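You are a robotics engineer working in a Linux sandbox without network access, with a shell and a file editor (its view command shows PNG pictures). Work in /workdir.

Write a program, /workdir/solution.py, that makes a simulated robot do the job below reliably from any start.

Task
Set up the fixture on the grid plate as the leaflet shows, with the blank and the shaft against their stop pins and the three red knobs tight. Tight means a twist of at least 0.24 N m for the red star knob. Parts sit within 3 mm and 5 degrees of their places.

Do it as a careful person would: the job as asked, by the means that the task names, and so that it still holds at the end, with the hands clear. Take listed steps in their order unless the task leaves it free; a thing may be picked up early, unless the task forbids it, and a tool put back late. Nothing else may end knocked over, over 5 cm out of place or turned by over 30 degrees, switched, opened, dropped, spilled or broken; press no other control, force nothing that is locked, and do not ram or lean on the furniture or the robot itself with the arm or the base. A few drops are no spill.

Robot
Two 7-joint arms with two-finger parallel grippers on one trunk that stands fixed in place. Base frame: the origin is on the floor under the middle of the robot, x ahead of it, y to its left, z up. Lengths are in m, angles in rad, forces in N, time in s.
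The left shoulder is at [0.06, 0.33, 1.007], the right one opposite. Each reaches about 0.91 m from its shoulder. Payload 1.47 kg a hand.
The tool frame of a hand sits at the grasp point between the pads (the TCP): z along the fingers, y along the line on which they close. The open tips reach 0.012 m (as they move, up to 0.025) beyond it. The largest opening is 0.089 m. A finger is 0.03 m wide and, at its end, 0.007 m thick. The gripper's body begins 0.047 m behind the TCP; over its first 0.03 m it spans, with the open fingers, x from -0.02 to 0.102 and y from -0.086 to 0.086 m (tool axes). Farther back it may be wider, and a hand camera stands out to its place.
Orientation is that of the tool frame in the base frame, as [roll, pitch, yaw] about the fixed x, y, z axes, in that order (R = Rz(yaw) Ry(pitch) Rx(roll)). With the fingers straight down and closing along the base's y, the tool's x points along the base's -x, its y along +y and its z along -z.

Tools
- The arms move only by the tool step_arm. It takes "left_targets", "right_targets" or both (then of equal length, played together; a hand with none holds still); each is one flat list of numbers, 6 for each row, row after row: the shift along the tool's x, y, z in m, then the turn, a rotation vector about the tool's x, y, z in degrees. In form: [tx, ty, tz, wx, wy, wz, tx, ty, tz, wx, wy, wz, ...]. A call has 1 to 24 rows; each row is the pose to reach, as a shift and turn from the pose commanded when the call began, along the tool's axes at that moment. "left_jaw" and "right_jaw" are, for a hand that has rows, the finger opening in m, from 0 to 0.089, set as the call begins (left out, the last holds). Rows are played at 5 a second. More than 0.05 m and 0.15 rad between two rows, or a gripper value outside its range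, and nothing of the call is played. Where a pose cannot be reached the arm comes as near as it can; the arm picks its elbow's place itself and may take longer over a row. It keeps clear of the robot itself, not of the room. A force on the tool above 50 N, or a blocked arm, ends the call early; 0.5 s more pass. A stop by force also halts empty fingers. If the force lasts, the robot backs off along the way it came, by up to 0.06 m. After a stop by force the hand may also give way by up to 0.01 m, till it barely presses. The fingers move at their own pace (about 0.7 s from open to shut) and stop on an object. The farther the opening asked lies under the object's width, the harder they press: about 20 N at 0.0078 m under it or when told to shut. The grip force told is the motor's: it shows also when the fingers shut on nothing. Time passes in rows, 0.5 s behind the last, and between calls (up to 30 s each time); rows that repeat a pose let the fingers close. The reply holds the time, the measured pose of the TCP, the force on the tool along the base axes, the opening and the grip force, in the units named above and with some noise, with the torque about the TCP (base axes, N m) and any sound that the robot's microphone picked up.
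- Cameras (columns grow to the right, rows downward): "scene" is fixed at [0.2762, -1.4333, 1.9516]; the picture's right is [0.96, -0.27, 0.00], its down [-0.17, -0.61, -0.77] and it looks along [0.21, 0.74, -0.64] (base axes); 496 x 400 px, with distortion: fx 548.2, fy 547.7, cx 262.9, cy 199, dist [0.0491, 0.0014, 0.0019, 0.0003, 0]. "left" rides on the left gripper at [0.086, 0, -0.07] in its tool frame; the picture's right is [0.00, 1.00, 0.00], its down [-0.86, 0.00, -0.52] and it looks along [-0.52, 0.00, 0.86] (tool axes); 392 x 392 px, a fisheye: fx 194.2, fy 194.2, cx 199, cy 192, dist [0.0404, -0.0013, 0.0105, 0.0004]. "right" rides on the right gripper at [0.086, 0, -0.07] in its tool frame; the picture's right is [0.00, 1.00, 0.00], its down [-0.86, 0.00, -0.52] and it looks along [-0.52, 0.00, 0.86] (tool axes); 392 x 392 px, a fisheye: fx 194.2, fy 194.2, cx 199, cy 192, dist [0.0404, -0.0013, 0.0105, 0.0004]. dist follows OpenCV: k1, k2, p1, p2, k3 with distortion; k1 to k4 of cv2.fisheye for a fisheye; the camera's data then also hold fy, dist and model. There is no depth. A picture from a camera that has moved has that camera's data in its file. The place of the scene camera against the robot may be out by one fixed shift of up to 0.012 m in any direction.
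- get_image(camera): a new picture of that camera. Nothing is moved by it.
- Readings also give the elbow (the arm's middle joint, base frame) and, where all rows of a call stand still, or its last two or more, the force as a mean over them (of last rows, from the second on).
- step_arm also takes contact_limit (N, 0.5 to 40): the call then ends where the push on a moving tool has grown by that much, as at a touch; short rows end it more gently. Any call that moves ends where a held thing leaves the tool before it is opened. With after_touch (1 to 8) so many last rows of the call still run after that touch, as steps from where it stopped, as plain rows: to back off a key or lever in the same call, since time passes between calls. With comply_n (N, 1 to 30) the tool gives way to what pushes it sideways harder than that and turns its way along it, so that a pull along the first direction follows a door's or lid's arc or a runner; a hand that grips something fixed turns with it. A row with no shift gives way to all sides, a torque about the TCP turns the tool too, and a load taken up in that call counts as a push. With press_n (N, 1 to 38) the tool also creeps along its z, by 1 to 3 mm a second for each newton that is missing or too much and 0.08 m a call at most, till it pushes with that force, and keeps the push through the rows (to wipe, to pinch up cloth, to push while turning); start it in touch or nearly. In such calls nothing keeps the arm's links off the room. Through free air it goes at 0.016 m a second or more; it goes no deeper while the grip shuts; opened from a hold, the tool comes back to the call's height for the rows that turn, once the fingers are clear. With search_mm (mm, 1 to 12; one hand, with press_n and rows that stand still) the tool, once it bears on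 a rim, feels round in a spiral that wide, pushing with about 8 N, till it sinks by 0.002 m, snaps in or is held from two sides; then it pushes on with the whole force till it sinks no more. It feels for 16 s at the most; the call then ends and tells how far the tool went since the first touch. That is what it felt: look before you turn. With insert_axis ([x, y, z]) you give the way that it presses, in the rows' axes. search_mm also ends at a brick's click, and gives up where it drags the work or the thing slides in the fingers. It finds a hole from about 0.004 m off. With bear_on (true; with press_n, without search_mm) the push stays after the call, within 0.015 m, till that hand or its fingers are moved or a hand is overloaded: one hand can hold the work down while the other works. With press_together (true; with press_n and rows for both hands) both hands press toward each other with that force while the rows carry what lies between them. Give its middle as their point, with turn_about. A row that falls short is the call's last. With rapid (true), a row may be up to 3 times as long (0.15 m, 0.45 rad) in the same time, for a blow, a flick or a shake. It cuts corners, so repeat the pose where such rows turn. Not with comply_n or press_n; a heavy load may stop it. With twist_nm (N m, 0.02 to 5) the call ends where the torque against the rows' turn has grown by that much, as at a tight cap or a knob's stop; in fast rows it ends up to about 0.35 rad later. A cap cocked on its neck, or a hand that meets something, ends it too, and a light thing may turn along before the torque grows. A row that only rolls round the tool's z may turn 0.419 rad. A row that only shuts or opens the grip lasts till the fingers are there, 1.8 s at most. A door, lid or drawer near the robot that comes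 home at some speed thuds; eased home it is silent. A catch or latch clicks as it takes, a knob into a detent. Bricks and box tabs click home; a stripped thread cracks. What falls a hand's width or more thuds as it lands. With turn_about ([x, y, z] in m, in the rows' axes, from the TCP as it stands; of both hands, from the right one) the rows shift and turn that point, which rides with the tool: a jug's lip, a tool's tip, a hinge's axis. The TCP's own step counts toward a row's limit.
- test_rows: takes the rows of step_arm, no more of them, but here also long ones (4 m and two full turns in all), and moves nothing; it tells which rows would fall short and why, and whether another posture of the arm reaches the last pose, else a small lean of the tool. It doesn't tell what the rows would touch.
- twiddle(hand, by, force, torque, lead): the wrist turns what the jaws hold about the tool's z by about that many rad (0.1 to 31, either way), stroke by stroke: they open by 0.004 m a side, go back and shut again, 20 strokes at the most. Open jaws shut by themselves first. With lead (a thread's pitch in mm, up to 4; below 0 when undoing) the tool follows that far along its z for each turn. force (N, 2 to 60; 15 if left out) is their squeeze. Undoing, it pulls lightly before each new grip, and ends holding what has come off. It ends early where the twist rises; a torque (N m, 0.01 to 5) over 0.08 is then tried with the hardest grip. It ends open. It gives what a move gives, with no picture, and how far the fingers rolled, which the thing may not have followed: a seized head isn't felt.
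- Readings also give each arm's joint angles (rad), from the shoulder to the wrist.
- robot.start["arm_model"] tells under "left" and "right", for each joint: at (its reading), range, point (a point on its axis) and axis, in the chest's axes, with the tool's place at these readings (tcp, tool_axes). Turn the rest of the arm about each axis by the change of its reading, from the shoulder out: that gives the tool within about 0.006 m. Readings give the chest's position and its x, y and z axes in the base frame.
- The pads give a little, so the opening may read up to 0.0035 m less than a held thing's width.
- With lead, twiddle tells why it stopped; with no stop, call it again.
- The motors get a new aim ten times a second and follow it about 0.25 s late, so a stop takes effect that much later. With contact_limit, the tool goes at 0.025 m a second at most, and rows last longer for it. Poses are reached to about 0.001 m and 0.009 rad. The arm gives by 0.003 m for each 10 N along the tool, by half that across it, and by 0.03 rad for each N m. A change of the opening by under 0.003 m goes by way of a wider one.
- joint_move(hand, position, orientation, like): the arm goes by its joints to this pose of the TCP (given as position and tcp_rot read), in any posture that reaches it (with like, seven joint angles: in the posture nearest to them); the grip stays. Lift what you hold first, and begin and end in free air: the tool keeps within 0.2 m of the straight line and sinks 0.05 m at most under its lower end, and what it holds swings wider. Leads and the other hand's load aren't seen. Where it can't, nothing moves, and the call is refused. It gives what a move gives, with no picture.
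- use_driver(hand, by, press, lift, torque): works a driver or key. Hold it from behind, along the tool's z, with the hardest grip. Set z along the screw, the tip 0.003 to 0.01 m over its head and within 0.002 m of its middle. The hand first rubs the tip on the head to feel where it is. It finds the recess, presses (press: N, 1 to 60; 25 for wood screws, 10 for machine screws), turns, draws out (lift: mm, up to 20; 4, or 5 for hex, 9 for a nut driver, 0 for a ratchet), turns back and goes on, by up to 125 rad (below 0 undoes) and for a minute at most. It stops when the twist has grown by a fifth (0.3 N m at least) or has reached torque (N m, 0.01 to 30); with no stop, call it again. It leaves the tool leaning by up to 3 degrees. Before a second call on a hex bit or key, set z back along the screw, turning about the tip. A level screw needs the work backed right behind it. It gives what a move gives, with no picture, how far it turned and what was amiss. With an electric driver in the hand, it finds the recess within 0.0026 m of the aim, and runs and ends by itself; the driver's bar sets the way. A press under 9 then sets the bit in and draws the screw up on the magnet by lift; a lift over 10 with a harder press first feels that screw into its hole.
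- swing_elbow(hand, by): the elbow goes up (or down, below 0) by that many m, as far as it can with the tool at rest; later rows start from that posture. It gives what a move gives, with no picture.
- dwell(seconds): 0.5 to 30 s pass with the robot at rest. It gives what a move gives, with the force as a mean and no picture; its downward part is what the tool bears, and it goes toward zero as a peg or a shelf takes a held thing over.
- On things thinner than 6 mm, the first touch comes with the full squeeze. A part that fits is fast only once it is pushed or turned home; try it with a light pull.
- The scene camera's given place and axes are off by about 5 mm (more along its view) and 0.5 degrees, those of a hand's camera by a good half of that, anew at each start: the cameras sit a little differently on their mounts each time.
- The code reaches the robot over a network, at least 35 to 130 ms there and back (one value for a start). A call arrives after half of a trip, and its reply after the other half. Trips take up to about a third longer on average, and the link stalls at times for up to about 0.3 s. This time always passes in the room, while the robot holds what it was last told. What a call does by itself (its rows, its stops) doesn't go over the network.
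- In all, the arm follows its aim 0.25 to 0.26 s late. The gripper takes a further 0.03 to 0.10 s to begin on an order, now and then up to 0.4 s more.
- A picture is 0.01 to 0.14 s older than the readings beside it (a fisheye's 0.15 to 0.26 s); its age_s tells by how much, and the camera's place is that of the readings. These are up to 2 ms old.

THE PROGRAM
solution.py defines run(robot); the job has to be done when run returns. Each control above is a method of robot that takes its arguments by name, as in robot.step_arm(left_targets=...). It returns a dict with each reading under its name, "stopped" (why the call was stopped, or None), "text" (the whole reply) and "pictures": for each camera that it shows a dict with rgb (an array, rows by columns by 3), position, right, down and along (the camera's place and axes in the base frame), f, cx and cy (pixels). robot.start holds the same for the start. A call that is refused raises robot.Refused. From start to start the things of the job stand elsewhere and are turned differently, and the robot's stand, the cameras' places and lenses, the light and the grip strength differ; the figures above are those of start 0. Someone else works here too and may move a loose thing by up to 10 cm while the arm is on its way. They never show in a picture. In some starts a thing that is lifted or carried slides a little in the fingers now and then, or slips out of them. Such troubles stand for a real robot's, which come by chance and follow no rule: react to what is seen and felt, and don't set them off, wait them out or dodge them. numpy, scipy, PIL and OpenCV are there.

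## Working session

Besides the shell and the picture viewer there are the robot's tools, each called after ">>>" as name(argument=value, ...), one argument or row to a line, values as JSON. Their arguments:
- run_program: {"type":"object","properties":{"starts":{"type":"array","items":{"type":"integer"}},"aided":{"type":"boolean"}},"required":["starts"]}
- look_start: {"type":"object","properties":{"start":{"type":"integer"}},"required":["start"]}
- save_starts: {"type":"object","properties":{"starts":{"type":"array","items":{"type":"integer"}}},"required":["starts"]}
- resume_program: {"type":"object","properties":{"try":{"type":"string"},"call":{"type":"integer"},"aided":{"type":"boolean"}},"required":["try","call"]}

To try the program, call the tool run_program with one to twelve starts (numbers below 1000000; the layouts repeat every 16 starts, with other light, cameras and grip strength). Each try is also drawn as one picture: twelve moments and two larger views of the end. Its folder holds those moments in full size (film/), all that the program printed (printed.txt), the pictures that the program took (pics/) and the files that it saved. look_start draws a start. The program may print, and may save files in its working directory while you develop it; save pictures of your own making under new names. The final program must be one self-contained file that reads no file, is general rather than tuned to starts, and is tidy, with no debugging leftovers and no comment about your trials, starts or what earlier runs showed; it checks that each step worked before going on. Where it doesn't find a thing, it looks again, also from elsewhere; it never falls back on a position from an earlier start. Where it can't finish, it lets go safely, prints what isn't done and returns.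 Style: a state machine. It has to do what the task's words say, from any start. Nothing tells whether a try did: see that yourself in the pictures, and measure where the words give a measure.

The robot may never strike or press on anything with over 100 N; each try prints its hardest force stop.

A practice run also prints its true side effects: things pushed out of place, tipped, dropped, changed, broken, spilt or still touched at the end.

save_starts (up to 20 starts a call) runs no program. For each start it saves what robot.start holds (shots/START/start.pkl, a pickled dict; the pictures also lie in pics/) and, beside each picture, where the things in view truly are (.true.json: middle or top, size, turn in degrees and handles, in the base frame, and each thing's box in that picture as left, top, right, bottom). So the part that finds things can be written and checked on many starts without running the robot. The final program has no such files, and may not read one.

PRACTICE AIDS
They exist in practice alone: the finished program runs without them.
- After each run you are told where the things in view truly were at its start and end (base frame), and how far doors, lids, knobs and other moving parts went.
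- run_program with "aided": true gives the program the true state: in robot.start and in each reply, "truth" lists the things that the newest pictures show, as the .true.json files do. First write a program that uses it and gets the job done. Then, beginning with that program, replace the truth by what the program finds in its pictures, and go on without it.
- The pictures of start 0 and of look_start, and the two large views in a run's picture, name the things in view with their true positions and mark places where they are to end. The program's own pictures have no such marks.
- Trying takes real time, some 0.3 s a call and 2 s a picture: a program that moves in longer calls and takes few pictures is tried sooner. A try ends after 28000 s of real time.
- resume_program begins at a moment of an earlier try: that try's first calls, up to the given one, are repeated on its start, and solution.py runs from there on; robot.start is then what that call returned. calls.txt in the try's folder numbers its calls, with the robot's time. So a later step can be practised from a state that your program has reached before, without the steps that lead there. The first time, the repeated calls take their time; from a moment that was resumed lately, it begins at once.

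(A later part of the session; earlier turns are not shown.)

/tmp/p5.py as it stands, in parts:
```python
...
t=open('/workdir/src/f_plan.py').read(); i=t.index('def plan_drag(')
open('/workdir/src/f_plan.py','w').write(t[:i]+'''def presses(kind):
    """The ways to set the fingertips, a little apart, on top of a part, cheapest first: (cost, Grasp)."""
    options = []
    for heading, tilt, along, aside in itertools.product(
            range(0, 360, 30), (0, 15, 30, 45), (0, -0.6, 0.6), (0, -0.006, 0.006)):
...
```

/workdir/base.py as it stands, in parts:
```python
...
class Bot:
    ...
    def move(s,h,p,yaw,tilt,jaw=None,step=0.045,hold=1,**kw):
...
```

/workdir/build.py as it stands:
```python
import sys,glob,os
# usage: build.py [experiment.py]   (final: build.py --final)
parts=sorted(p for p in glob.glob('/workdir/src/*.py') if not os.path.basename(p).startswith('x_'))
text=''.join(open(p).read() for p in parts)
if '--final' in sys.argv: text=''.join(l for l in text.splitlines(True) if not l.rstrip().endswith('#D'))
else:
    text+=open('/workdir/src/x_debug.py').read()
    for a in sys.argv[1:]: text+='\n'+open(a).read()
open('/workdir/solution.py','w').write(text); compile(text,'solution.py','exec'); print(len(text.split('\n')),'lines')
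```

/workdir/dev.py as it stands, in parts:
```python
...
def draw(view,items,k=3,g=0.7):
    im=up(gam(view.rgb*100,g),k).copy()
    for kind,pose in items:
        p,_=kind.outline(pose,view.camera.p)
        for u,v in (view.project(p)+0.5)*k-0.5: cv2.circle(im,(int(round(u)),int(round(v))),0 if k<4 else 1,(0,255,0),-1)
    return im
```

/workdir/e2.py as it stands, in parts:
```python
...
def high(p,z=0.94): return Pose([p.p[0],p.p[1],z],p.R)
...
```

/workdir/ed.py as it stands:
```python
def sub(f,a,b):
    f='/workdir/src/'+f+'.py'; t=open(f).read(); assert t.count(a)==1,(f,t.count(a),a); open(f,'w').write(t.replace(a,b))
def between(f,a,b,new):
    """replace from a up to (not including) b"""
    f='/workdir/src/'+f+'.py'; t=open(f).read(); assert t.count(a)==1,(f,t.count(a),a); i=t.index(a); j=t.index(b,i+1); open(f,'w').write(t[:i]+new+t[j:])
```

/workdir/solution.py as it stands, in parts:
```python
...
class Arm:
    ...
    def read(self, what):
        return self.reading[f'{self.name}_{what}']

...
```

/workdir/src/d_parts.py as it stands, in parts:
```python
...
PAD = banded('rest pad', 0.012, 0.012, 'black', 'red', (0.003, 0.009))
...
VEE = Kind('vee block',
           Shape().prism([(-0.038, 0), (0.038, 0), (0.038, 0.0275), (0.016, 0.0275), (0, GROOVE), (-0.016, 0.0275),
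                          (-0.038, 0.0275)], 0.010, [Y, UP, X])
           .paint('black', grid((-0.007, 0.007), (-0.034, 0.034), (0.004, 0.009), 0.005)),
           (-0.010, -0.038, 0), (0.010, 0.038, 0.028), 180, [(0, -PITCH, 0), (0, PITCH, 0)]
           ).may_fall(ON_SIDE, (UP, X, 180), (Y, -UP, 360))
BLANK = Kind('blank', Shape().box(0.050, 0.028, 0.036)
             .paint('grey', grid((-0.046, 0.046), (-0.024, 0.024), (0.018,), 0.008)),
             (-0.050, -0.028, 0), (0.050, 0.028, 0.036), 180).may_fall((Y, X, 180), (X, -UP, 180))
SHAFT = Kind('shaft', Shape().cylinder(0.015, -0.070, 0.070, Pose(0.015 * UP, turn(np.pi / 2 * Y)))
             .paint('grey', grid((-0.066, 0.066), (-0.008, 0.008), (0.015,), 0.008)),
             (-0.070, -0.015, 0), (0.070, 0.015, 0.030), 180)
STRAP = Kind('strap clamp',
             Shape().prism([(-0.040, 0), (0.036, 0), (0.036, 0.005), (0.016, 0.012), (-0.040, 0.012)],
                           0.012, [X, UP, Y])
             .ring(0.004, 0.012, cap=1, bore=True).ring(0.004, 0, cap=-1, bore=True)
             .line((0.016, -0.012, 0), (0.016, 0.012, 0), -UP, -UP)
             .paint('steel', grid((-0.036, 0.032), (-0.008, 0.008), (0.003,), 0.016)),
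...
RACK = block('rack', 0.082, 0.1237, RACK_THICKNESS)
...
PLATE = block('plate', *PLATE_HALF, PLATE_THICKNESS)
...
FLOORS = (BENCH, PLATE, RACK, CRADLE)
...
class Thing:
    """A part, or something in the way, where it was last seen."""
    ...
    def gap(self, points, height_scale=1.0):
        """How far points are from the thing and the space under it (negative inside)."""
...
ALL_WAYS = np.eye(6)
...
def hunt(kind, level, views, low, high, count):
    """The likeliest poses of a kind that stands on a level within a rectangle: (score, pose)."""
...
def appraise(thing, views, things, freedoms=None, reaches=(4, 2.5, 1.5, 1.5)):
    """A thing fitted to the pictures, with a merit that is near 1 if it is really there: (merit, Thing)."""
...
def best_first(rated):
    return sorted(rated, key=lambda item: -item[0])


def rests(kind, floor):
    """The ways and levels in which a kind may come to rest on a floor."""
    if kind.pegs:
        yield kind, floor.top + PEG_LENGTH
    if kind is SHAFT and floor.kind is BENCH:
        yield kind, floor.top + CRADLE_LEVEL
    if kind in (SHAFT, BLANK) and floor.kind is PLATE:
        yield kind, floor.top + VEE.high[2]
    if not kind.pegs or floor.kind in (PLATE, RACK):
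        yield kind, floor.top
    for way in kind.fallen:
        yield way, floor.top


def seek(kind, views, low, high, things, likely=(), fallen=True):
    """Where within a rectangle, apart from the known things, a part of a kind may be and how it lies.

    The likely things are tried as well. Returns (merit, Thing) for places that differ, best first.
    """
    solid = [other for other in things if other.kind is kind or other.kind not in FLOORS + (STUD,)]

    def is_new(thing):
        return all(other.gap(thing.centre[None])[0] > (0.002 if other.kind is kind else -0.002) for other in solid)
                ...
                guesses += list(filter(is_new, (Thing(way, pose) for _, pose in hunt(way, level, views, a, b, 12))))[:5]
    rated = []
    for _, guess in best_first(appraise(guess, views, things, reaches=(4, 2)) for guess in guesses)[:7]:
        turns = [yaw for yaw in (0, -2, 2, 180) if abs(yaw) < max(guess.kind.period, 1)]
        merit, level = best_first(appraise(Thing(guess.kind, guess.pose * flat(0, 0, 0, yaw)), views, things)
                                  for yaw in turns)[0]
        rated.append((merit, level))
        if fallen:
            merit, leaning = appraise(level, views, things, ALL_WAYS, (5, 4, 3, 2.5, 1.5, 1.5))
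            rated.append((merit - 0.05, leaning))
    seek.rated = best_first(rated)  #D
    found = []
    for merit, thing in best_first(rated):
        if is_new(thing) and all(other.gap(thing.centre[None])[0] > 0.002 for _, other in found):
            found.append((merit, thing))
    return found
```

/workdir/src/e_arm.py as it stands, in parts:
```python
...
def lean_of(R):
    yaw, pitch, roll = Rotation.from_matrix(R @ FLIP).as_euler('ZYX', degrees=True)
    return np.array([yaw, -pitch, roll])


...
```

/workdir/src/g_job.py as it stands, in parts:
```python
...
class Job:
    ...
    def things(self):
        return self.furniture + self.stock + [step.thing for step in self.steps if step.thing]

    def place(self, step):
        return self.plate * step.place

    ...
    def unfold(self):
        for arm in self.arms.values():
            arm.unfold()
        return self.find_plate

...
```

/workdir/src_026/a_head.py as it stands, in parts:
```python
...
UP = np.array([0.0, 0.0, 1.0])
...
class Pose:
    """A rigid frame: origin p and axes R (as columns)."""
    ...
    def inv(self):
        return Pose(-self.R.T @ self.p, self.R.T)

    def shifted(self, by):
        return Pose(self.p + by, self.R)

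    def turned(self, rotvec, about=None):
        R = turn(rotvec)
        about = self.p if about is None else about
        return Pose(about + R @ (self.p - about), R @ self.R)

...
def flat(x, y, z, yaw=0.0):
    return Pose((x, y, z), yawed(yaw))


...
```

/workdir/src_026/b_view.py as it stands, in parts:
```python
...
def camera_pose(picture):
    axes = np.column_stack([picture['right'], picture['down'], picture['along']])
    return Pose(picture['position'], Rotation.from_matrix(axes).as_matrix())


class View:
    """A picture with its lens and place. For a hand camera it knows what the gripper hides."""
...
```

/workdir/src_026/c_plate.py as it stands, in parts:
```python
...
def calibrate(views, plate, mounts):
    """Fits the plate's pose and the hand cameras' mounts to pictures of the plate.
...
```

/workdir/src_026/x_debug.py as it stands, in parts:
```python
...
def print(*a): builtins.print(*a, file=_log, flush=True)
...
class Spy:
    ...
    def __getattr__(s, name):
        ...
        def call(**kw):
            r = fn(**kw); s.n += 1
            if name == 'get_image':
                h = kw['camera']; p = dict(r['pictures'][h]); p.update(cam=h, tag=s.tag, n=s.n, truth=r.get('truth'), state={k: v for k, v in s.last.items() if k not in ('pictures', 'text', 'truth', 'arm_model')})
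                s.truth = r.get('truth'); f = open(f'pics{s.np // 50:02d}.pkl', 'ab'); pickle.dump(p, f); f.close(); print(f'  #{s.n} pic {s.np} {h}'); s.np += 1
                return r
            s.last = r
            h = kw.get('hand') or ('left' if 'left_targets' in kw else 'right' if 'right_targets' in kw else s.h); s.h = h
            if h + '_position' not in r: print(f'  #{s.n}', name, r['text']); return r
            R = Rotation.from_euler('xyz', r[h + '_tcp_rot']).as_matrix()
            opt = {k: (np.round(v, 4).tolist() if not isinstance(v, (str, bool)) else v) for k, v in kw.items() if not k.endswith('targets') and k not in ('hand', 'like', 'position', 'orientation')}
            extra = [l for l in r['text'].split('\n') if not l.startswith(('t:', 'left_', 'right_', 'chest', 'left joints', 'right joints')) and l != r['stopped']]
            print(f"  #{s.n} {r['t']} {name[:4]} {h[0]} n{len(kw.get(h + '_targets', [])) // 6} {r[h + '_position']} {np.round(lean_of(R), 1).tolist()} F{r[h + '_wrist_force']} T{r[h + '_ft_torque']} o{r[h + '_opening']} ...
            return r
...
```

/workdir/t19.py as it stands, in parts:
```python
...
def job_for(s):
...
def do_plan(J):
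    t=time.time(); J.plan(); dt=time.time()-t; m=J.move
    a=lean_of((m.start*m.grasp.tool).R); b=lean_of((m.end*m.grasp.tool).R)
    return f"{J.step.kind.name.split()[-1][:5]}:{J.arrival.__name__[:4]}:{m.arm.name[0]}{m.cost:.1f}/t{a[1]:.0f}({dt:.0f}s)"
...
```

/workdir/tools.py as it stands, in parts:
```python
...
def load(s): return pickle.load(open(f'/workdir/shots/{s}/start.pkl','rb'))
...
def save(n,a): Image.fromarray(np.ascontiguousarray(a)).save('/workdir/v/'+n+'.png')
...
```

View /workdir/v/a.png

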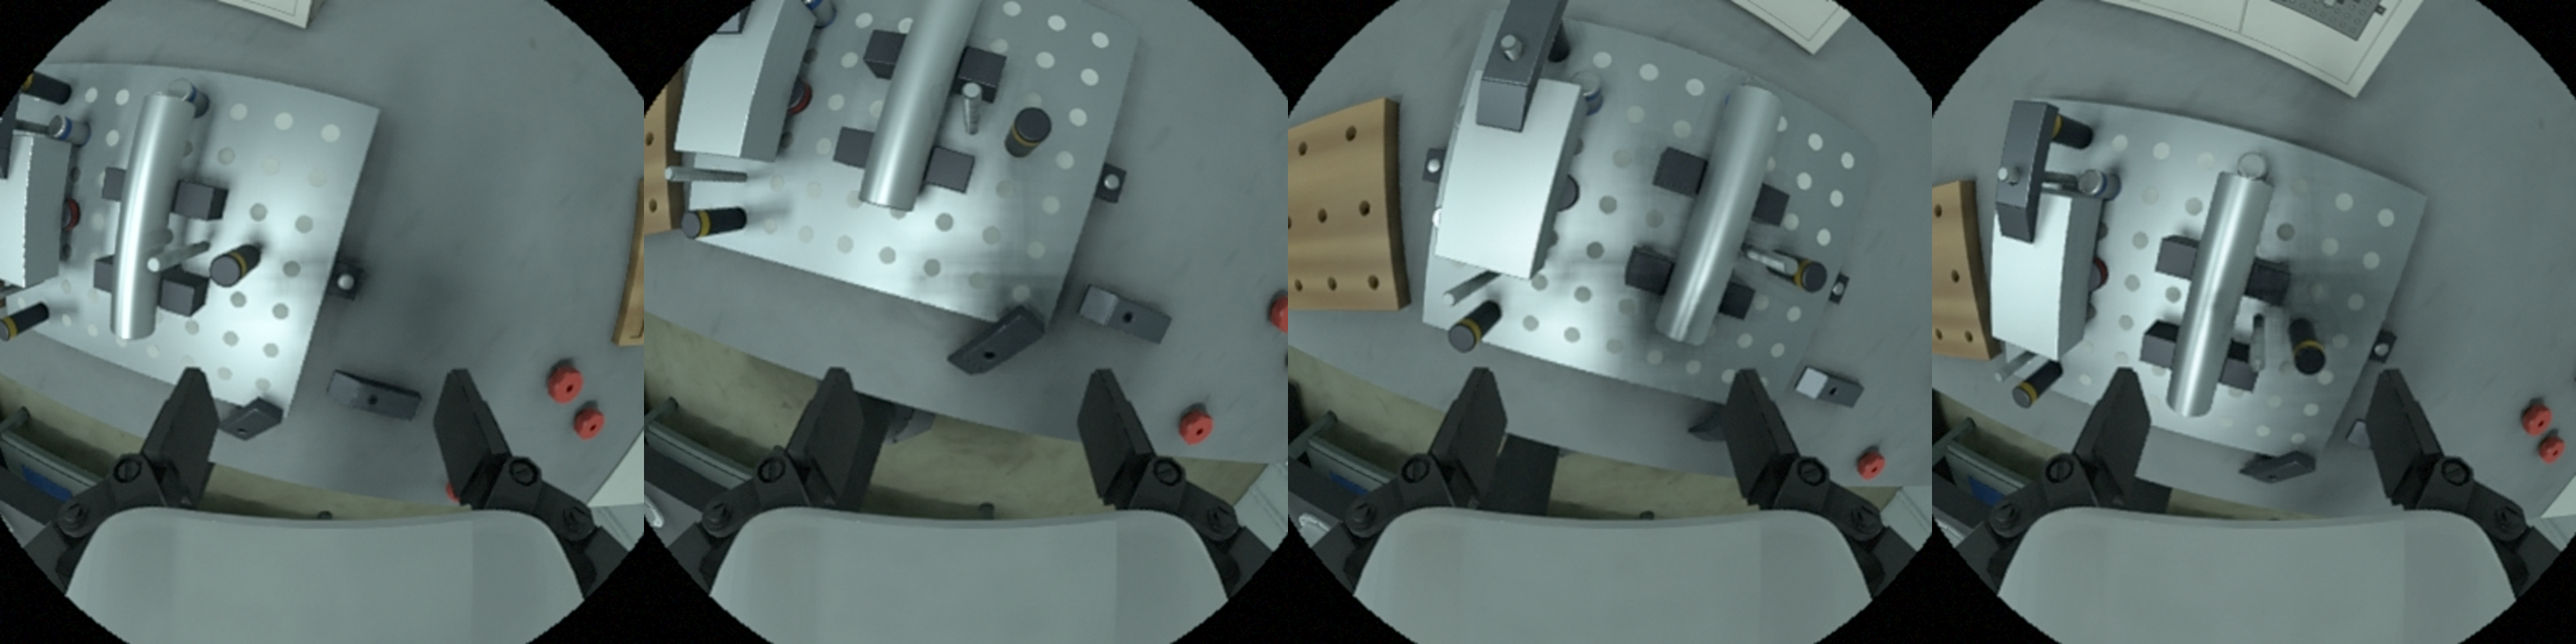

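```bash
cd /workdir && cat > /tmp/p3.py <<'E'
from ed import *
sub('d_parts','''    if kind in (SHAFT, BLANK) and floor.kind is PLATE:
        yield kind, floor.top + VEE.high[2]
''','''    if kind in (SHAFT, BLANK) and floor.kind is PLATE:
        yield kind, floor.top + (VEE if kind is SHAFT else PAD).high[2]
''')
sub('d_parts','''def seek(kind, views''','''def propped(thing, things):
    """The poses of a long thing, about where it is, with one end on the bench and the other on a raised floor."""
    kind, bench = thing.kind, things[0]
    along = np.argmax((kind.high - kind.low)[:2])
    half, way = kind.high[along], thing.pose.R[:, along]
    for end, floor in itertools.product((way, -way), (other for other in things if other.kind in (PLATE, RACK))):
        raised, lowered = floor.gap(bench.top * UP + (thing.centre + np.outer([half, -half], end)) * [1, 1, 0])
        if half > 0.02 and raised < 0.005 < lowered:
            for degrees, yaw in itertools.product((18, 30), (0, 180)):
                pose = (thing.pose * flat(0, 0, 0, yaw)).turned(np.radians(degrees) * np.cross(end, UP), thing.centre)
                yield Thing(kind, pose.shifted((bench.top - pose(kind.points)[:, 2].min()) * UP))


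def seek(kind, views''')
sub('d_parts','''            merit, leaning = appraise(level, views, things, ALL_WAYS, (5, 4, 3, 2.5, 1.5, 1.5))
            rated.append((merit - 0.05, leaning))
''','''            for start in [level, *propped(level, things)]:
                merit, leaning = appraise(start, views, things, ALL_WAYS, (5, 4, 3, 2.5, 1.5, 1.5))
                rated.append((merit - 0.05, leaning))
''')
E
PYTHONPATH=$PYTHONPATH:/workdir python3 /tmp/p3.py
cat > t35.py <<'E'
from t19 import *
import glob
from scipy.spatial.transform import Rotation as Rot
def chunk(k):
    f=open(f'runs/026_start9/pics{k:02d}.pkl','rb'); P=[]
    while True:
        try: P.append(pickle.load(f))
        except EOFError: return P
P=dict(enumerate(chunk(0)))
for k in (4,5,6): P.update({50*k+i:p for i,p in enumerate(chunk(k))})
nom={h:[Pose(p['state'][h+'_position'],Rot.from_euler('xyz',p['state'][h+'_tcp_rot']).as_matrix()).inv()*camera_pose(p) for p in P.values() if p['cam']==h][0] for h in ('left','right')}
view=lambda i,m=nom: View(P[i],camera_pose(P[i])*nom[P[i]['cam']].inv(),m[P[i]['cam']],P[i]['state'][P[i]['cam']+'_opening'])
V={h:[view(i) for i,p in P.items() if p['tag'].startswith('find_plate') and p['cam']==h][-4:] for h in ('right','left')}
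plate,mounts,mis=calibrate(V,flat(.72,-.08,.762),nom)
J=job_for(9); J.plate=plate
for st in J.steps[:15]: st.thing=Thing(st.kind,J.place(st))
J.stock=[Thing(STRAP,flat(.634,-.289,.74,-92))]
a=np.array([0.587,-0.194,0.761])
for i in range(240,340,4):
    area=view(i+3).tool.p
    if np.abs(area-a)[:2].max()>0.15 or not P[i]['tag'].startswith('search'): continue
    views=[view(k,mounts) for k in range(i,i+4)]; t0=time.time()
    F=seek(STRAP,views,a-0.1,a+0.1,J.things())
    builtins.print(i,area,[(round(m,2),t.centre,round(t.pose.yaw),round(t.pose.tilt),([STRAP]+STRAP.fallen).index(t.kind)) for m,t in F[:2]],round(time.time()-t0))
    if F: save('/workdir/v/a.png',np.hstack([draw(v,[(F[0][1].kind,F[0][1].pose)],2) for v in views])) if i==240 else 0
E
python3 t35.py
```

```text
244 [ 0.72  -0.14   0.874] [(np.float64(0.59), array([ 0.494, -0.131,  0.78 ]), -90, 0, 2), (np.float64(0.47), array([ 0.664, -0.23 ,  0.752]), 0, 0, 3)] 5
248 [ 0.685 -0.298  0.872] [(np.float64(0.57), array([ 0.644, -0.231,  0.752]), 0, 0, 3)] 4
256 [ 0.643 -0.232  0.873] [(np.float64(0.57), array([ 0.644, -0.231,  0.752]), 0, 0, 3), (np.float64(0.49), array([ 0.596, -0.104,  0.753]), -90, 22, 3)] 5
260 [ 0.621 -0.18   0.871] [(np.float64(0.57), array([ 0.606, -0.203,  0.769]), 151, 23, 1), (np.float64(0.53), array([ 0.6  , -0.099,  0.752]), 90, 0, 4)] 5
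264 [ 0.598 -0.069  0.873] [(np.float64(0.85), array([ 0.586, -0.194,  0.759]), 152, 23, 0), (np.float64(0.5), array([ 0.6  , -0.129,  0.752]), -90, 0, 3)] 5
272 [ 0.69  -0.229  0.873] [(np.float64(0.58), array([ 0.494, -0.209,  0.78 ]), 80, 0, 2), (np.float64(0.55), array([ 0.646, -0.231,  0.752]), 0, 0, 3)] 4
```

```bash
cd /workdir && cat > /tmp/p4.py <<'E'
from ed import *
between('d_parts','def propped(','def seek(','''def propped(kind, floor, views, low, high):
    """The likeliest poses of a long kind that leans on the edge of a raised floor, with one end on the bench."""
    along = np.argmax((kind.high - kind.low)[:2])
    half, bench = kind.high[along], floor.pose.p[2]
    if half < 0.02 or kind.high[2] > half or np.any(low >= high):
        return
    for _, pose in hunt(kind, (bench + floor.top) / 2, views, low, high, 12):
        for end in (pose.R[:, along], -pose.R[:, along]):
            raised, lowered = floor.gap(pose.p + np.outer([half, -half], end))
            for degrees in (18, 30) if raised < 0.003 and lowered > 0.015 else ():
                leaning = pose.turned(np.radians(degrees) * np.cross(end, UP), pose(kind.middle * UP))
                yield Thing(kind, leaning.shifted((bench - leaning(kind.points)[:, 2].min()) * UP))


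''')
between('d_parts','''    guesses = list(likely)
''','''    seek.rated =''','''    guesses, leaning = list(likely), []
    for floor in (thing for thing in things if thing.kind in FLOORS + (BLANK,)):
        a = np.maximum(low[:2], floor.corners.min(0)[:2] - 0.01)
        b = np.minimum(high[:2], floor.corners.max(0)[:2] + 0.01)
        for way, level in rests(kind, floor):
            if np.all(a < b) and (fallen or way is kind):
                guesses += list(filter(is_new, (Thing(way, pose) for _, pose in hunt(way, level, views, a, b, 12))))[:5]
        for way in [kind] + kind.fallen if fallen and floor.kind in (PLATE, RACK) else []:
            leaning += list(filter(is_new, propped(way, floor, views, a - 0.02, b + 0.02)))[:6]
    rated = []
    for _, guess in best_first(appraise(guess, views, things, reaches=(4, 2)) for guess in guesses)[:7]:
        turns = [yaw for yaw in (0, -2, 2, 180) if abs(yaw) < max(guess.kind.period, 1)]
        rated += best_first(appraise(Thing(guess.kind, guess.pose * flat(0, 0, 0, yaw)), views, things)
                            for yaw in turns)[:1]
    leaning = best_first(appraise(guess, views, things, ALL_WAYS, (5, 3)) for guess in leaning)[:4]
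    for _, guess in rated + leaning if fallen else []:
        merit, thing = appraise(guess, views, things, ALL_WAYS, (5, 4, 3, 2.5, 1.5, 1.5))
        rated.append((merit - 0.05, thing))
''')
E
PYTHONPATH=$PYTHONPATH:/workdir python3 /tmp/p4.py; python3 t35.py
```

```text
244 [ 0.72  -0.14   0.874] [(np.float64(0.8), array([ 0.585, -0.193,  0.76 ]), 154, 24, 0), (np.float64(0.59), array([ 0.494, -0.131,  0.78 ]), -90, 0, 2)] 6
248 [ 0.685 -0.298  0.872] [(np.float64(0.82), array([ 0.585, -0.192,  0.758]), 152, 23, 0), (np.float64(0.57), array([ 0.644, -0.231,  0.752]), 0, 0, 3)] 6
256 [ 0.643 -0.232  0.873] [(np.float64(0.83), array([ 0.586, -0.193,  0.759]), 152, 23, 0), (np.float64(0.57), array([ 0.644, -0.231,  0.752]), 0, 0, 3)] 6
260 [ 0.621 -0.18   0.871] [(np.float64(0.81), array([ 0.586, -0.193,  0.76 ]), 153, 24, 0), (np.float64(0.53), array([ 0.6  , -0.099,  0.752]), 90, 0, 4)] 6
264 [ 0.598 -0.069  0.873] [(np.float64(0.85), array([ 0.586, -0.194,  0.759]), 152, 23, 0), (np.float64(0.5), array([ 0.6  , -0.129,  0.752]), -90, 0, 3)] 6
272 [ 0.69  -0.229  0.873] [(np.float64(0.84), array([ 0.585, -0.193,  0.759]), 152, 23, 0), (np.float64(0.58), array([ 0.494, -0.209,  0.78 ]), 80, 0, 2)] 6
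```

```bash
cd /workdir && cat >> t35.py <<'E'
J.step=J.steps[15]; J.stray=F[0][1]; J.stock.append(J.stray); builtins.print(do_plan(J), J.move.grasp.width, lean_of((J.move.start*J.move.grasp.tool).R), J.move.end.p, J.move.end.tilt)
E
python3 t35.py | tail -1
(OMP_NUM_THREADS=1 timeout 500 python3 t34.py /tmp/casesA.pkl /tmp/a2.txt &  OMP_NUM_THREADS=1 timeout 500 python3 t34.py /tmp/casesB.pkl /tmp/b2.txt; wait); wc -l /tmp/a2.txt /tmp/b2.txt; grep BAD /tmp/a2.txt /tmp/b2.txt | grep -v "tilt 180 | m 0.[89]"
```

```text
clamp:set_:l0.5/t36(0s) 0.024000000000000004 [-31.002  35.983  11.297] [ 0.56 -0.08  0.74] 0.0
   80 /tmp/a2.txt
   78 /tmp/b2.txt
  158 total
/tmp/a2.txt:20 0 150 post [ 0.715 -0.046  0.771] tilt 90 | m 0.84 e 3.2 tilt 90 own 0 way 1 [0.74 1.   0.  ] 2s BAD
/tmp/a2.txt:22 0 160 post [ 0.563 -0.013  0.749] tilt 90 | m 0.82 e 3.4 tilt 90 own 0 way 1 [0.69 1.   0.  ] 2s BAD
/tmp/a2.txt:86 2 31 pad [0.597 0.073 0.75 ] tilt 57 | m 0.63 e 12.6 tilt 116 own 26 way 1 [0.54 1.   0.  ] 1s BAD
/tmp/a2.txt:109 3 24 pad [0.686 0.015 0.774] tilt 98 | m 0.84 e 0.8 tilt 90 own 0 way 1 [0.73 1.   0.  ] 1s BAD
/tmp/a2.txt:155 4 63 vee [ 0.698 -0.009  0.781] tilt 85 | m 0.59 e 9.3 tilt 90 own 0 way 1 [0.45 0.85 0.  ] 4s BAD
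```

```bash
cd /workdir && (OMP_NUM_THREADS=1 timeout 560 python3 t19.py 0 1 2 3 4 5 6 7 8 9 10 11 12 13 14 15 > /tmp/t19.txt 2>&1 & OMP_NUM_THREADS=1 timeout 560 python3 t29.py 1 2 > /tmp/t29.txt 2>&1; wait); grep -c . /tmp/t19.txt; grep "TROUBLE\|Error" /tmp/t19.txt; sed -E 's/\([0-9]+s\)//g' /tmp/t29.txt | cut -c1-190
```

```text
16
t pad 1 w 0 L 7 rack [0.647 0.317] 104 inse:l0.6/t30
t pad 1 w 0 L 8 rack [0.595 0.256] 96 inse:r0.3/t30
t pad 2 w 1 L 5 plate [0.673 0.019] 88 set_:l3.3/t-0>w1 set_:r0.2/t66>w0 inse:l0.8/t8
t pad 1 w 1 L 9 bench [0.662 0.082] -50 set_:r7.2/t15>w1 set_:r0.2/t66>w0 inse:r0.1/t15
t pad 1 w 2 L 14 rack [0.648 0.247] -176 set_:l1.3/t15>w2 set_:r0.2/t66>w1 set_:l0.6/t66>w0 inse:r0.1/t15
t pad 1 w 2 L 8 plate [ 0.741 -0.013] 90 set_:r1.4/t35>w2 set_:r0.3/t66>w1 set_:l0.6/t66>w0 inse:r0.1/t15
p pin 3 w 0 L 4 plate [0.735 0.002] 93 inse:r0.2/t25
p pin 3 w 0 L 0 bench [0.612 0.074] -52 inse:r0.6/t25
p pin 4 w 1 L 12 bench [0.699 0.097] -86 set_:l3.3/t-0>w1 set_:r0.2/t66>w0 inse:r0.8/t40
p pin 6 w 1 L 10 rack [0.687 0.269] 109 set_:l1.6/t-0>w1 set_:r0.2/t66>w0 inse:l0.5/t35
p pin 4 w 2 L 8 bench [0.744 0.073] 37 set_:l2.3/t15>w2 set_:r0.3/t66>w1 set_:r0.2/t66>w0 inse:r0.8/t40
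p pin 5 w 2 L 0 bench [0.751 0.072] 42 set_:l2.3/t15>w2 set_:r0.3/t66>w1 set_:r0.7/t-0>w1 set_:l0.6/t66>w0 inse:l0.5/t35
 post 9 w 0 L 7 bench [0.618 0.074] 88 inse:l0.0/t-0
 post 8 w 0 L 14 plate [ 0.704 -0.001] 78 inse:r0.4/t15
 post 8 w 1 L 4 plate [ 0.716 -0.167] -95 set_:r1.3/t15>w1 set_:l0.6/t66>w0 inse:r0.3/t8
 post 8 w 1 L 5 plate [0.728 0.03 ] -90 drag:r6.4/t30>w1 set_:l1.1/t25>w1 set_:l0.6/t66>w0 inse:r0.3/t8
 post 8 w 2 L 11 plate [ 0.698 -0.01 ] 94 set_:l1.2/t25>w2 set_:r0.3/t66>w1 set_:r1.4/t66>w0 inse:r0.3/t8
 post 8 w 2 L 4 plate [ 0.733 -0.146] 4 set_:r1.1/t66>w1 set_:r0.2/t66>w0 inse:r0.3/t8
block 11 w 0 L 1 plate [ 0.717 -0.022] 2 inse:r0.8/t30
block 10 w 0 L 3 plate [ 0.708 -0.016] 76 set_:l0.6/t25>w0 inse:r2.1/t8
block 10 w 1 L 12 rack [0.728 0.169] -9 set_:l1.5/t15>w1 set_:r0.2/t66>w0 inse:r2.1/t8
block 11 w 1 L 14 plate [ 0.7  -0.08] -88 set_:r1.2/t15>w1 set_:r0.2/t66>w0 inse:r0.3/t8
block 11 w 2 L 12 plate [ 0.676 -0.049] 109 set_:r0.6/t25>w2 set_:r0.4/t66>w1 set_:l1.4/t15>w1 set_:l1.3/t66>w0 inse:r0.3/t8
block 11 w 2 L 5 bench [0.684 0.126] 0 set_:l1.7/t15>w2 set_:r0.4/t66>w1 set_:l1.4/t15>w1 set_:l1.3/t66>w0 inse:r0.3/t8
block 11 w 3 L 13 bench [0.726 0.123] -92 set_:l1.0/t66>w0 inse:l0.4/t35
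block 10 w 3 L 14 plate [ 0.745 -0.029] 94 set_:r0.9/t25>w3 set_:r0.4/t66>w0 inse:r2.1/t8
shaft 12 w 0 L 4 bench [ 0.756 -0.381] 133 lay_:r4.3/t30
shaft 12 w 0 L 0 bench [ 0.808 -0.292] 1 set_:r3.3/t45>w0 lay_:r3.0/t30
blank 13 w 0 L 1 bench [ 0.796 -0.275] -32 lay_:r0.7/t20
blank 13 w 0 L 9 plate [ 0.747 -0.031] -176 set_:l4.8/t35>w0 lay_:l2.2/t15
blank 13 w 1 L 8 plate [ 0.775 -0.049] 6 set_:r2.8/t25>w1 set_:r0.4/t66>w2 set_:l2.4/t66>w0 lay_:r2.4/t20
blank 13 w 1 L 12 plate [0.686 0.02 ] 95 set_:l4.2/t45>w1 set_:l0.9/t66>w2 set_:r2.3/t66>w0 lay_:l2.2/t15
blank 13 w 2 L 2 bench [ 0.803 -0.254] -61 set_:r0.9/t25>w2 set_:l2.4/t66>w0 lay_:r2.4/t20
blank 13 w 2 L 0 plate [ 0.771 -0.055] -102 set_:r1.3/t35>w2 set_:l2.4/t66>w0 lay_:r2.4/t20
clamp 15 w 0 L 0 plate [ 0.656 -0.168] -105 slip:r1.8/t15
clamp 16 w 0 L 13 plate [ 0.642 -0.034] 97 slip:r3.3/t15
clamp 14 w 1 L 3 bench [ 0.592 -0.215] -88 set_:l2.3/t55>w1 set_:l0.7/t66>w2 set_:l0.6/t-0>w2 set_:l0.6/t66>w0 slip:r1.8/t35
clamp 14 w 1 L 7 bench [ 0.569 -0.203] 179 set_:r1.0/t-0>w1 set_:l0.6/t66>w2 set_:l0.6/t-0>w2 set_:l0.6/t66>w0 slip:r1.8/t35
clamp 15 w 2 L 1 plate [ 0.686 -0.16 ] 179 set_:r2.0/t-0>w2 set_:l0.8/t66>w0 slip:r4.0/t8
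clamp 15 w 2 L 13 bench [ 0.676 -0.263] -90 set_:r0.4/t-0>w2 set_:r0.4/t66>w0 slip:r0.8/t20
clamp 15 w 3 L 9 bench [ 0.668 -0.267] -1 set_:r2.3/t-0>w3 set_:r0.4/t66>w2 set_:r0.7/t-0>w2 set_:r0.5/t66>w0 slip:r0.8/t20
clamp 15 w 3 L 9 bench [ 0.639 -0.28 ] -23 set_:r0.6/t15>w3 set_:r0.4/t66>w2 set_:r0.7/t-0>w2 set_:r0.5/t66>w0 slip:r0.8/t20
clamp 14 w 4 L 15 plate [ 0.741 -0.065] 22 drag:l10.6/t30>w4 set_:r9.0/t25>w4 set_:r0.4/t66>w2 set_:l0.6/t66>w0 slip:r1.8/t35
clamp 16 w 4 L 5 plate [ 0.69  -0.198] -121 set_:r1.3/t-0>w4 set_:l0.6/t66>w2 set_:r0.5/t-0>w2 set_:r0.5/t66>w0 slip:r0.4/t15
 knob 19 w 0 L 8 bench [ 0.647 -0.243] -117 scre:r2.0/t45
 knob 17 w 0 L 15 plate [ 0.765 -0.055] 91 set_:r3.8/t25>w0 scre:l1.7/t40
 knob 19 w 1 L 1 bench [ 0.697 -0.254] 83 set_:r1.8/t66>w0 scre:l0.9/t8
 knob 19 w 1 L 15 bench [ 0.656 -0.244] -161 set_:r2.0/t25>w1 set_:r0.4/t66>w0 scre:l0.9/t8
 knob 17 w 2 L 8 plate [ 0.743 -0.042] 98 set_:r6.5/t25>w2 set_:r0.4/t66>w1 set_:l0.5/t-0>w1 set_:r0.4/t66>w0 scre:l1.7/t40
 knob 18 w 2 L 2 bench [ 0.704 -0.265] 93 set_:r0.8/t15>w2 set_:r0.4/t66>w1 set_:l0.5/t-0>w1 set_:r0.4/t66>w0 scre:r0.9/t8
```

```bash
cd /workdir && python3 build.py --final && cp -r src src_027 && cp solution.py sol_027.py; python3 -m pyflakes solution.py 2>&1 | head; grep -n "#D\|builtins\|\.note\|seek\.rated\|robot\.tag\|robot\.compare\|open(\|truth" solution.py; awk 'length>120' solution.py | wc -l; grep -n "print(" solution.py; python3 - <<'E'
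import ast,builtins,sys
src=open('/workdir/solution.py').read(); t=ast.parse(src)
g={}; exec(compile(src,'s','exec'),g)
import dis,types
def walk(c):
    for i in dis.get_instructions(c):
        if i.opname=='LOAD_GLOBAL' and i.argval not in g and not hasattr(builtins,i.argval): print('undefined',i.argval,c.co_name)
    for k in c.co_consts:
        if isinstance(k,types.CodeType): walk(k)
walk(compile(src,'s','exec'))
names=[n for n in g if not n.startswith('__')]
import re
print('unused',[n for n in names if len(re.findall(r'\b'+n+r'\b',src))<2])
meth=[f.name for c in t.body if isinstance(c,ast.ClassDef) for f in c.body if isinstance(f,ast.FunctionDef) and not f.name.startswith('__')]
print('unused methods',[m for m in meth if len(re.findall(r'\b'+m+r'\b',src))<2])
E
```

```text
1998 lines
python3.13: No module named pyflakes
0
1328:                print(f'Trouble with {self.step}: {trouble}.')
1993:        print('Not done: ' + '; '.join(left) + '.' if left else 'The fixture is set up and the knobs are tight.')
unused []
unused methods []
```

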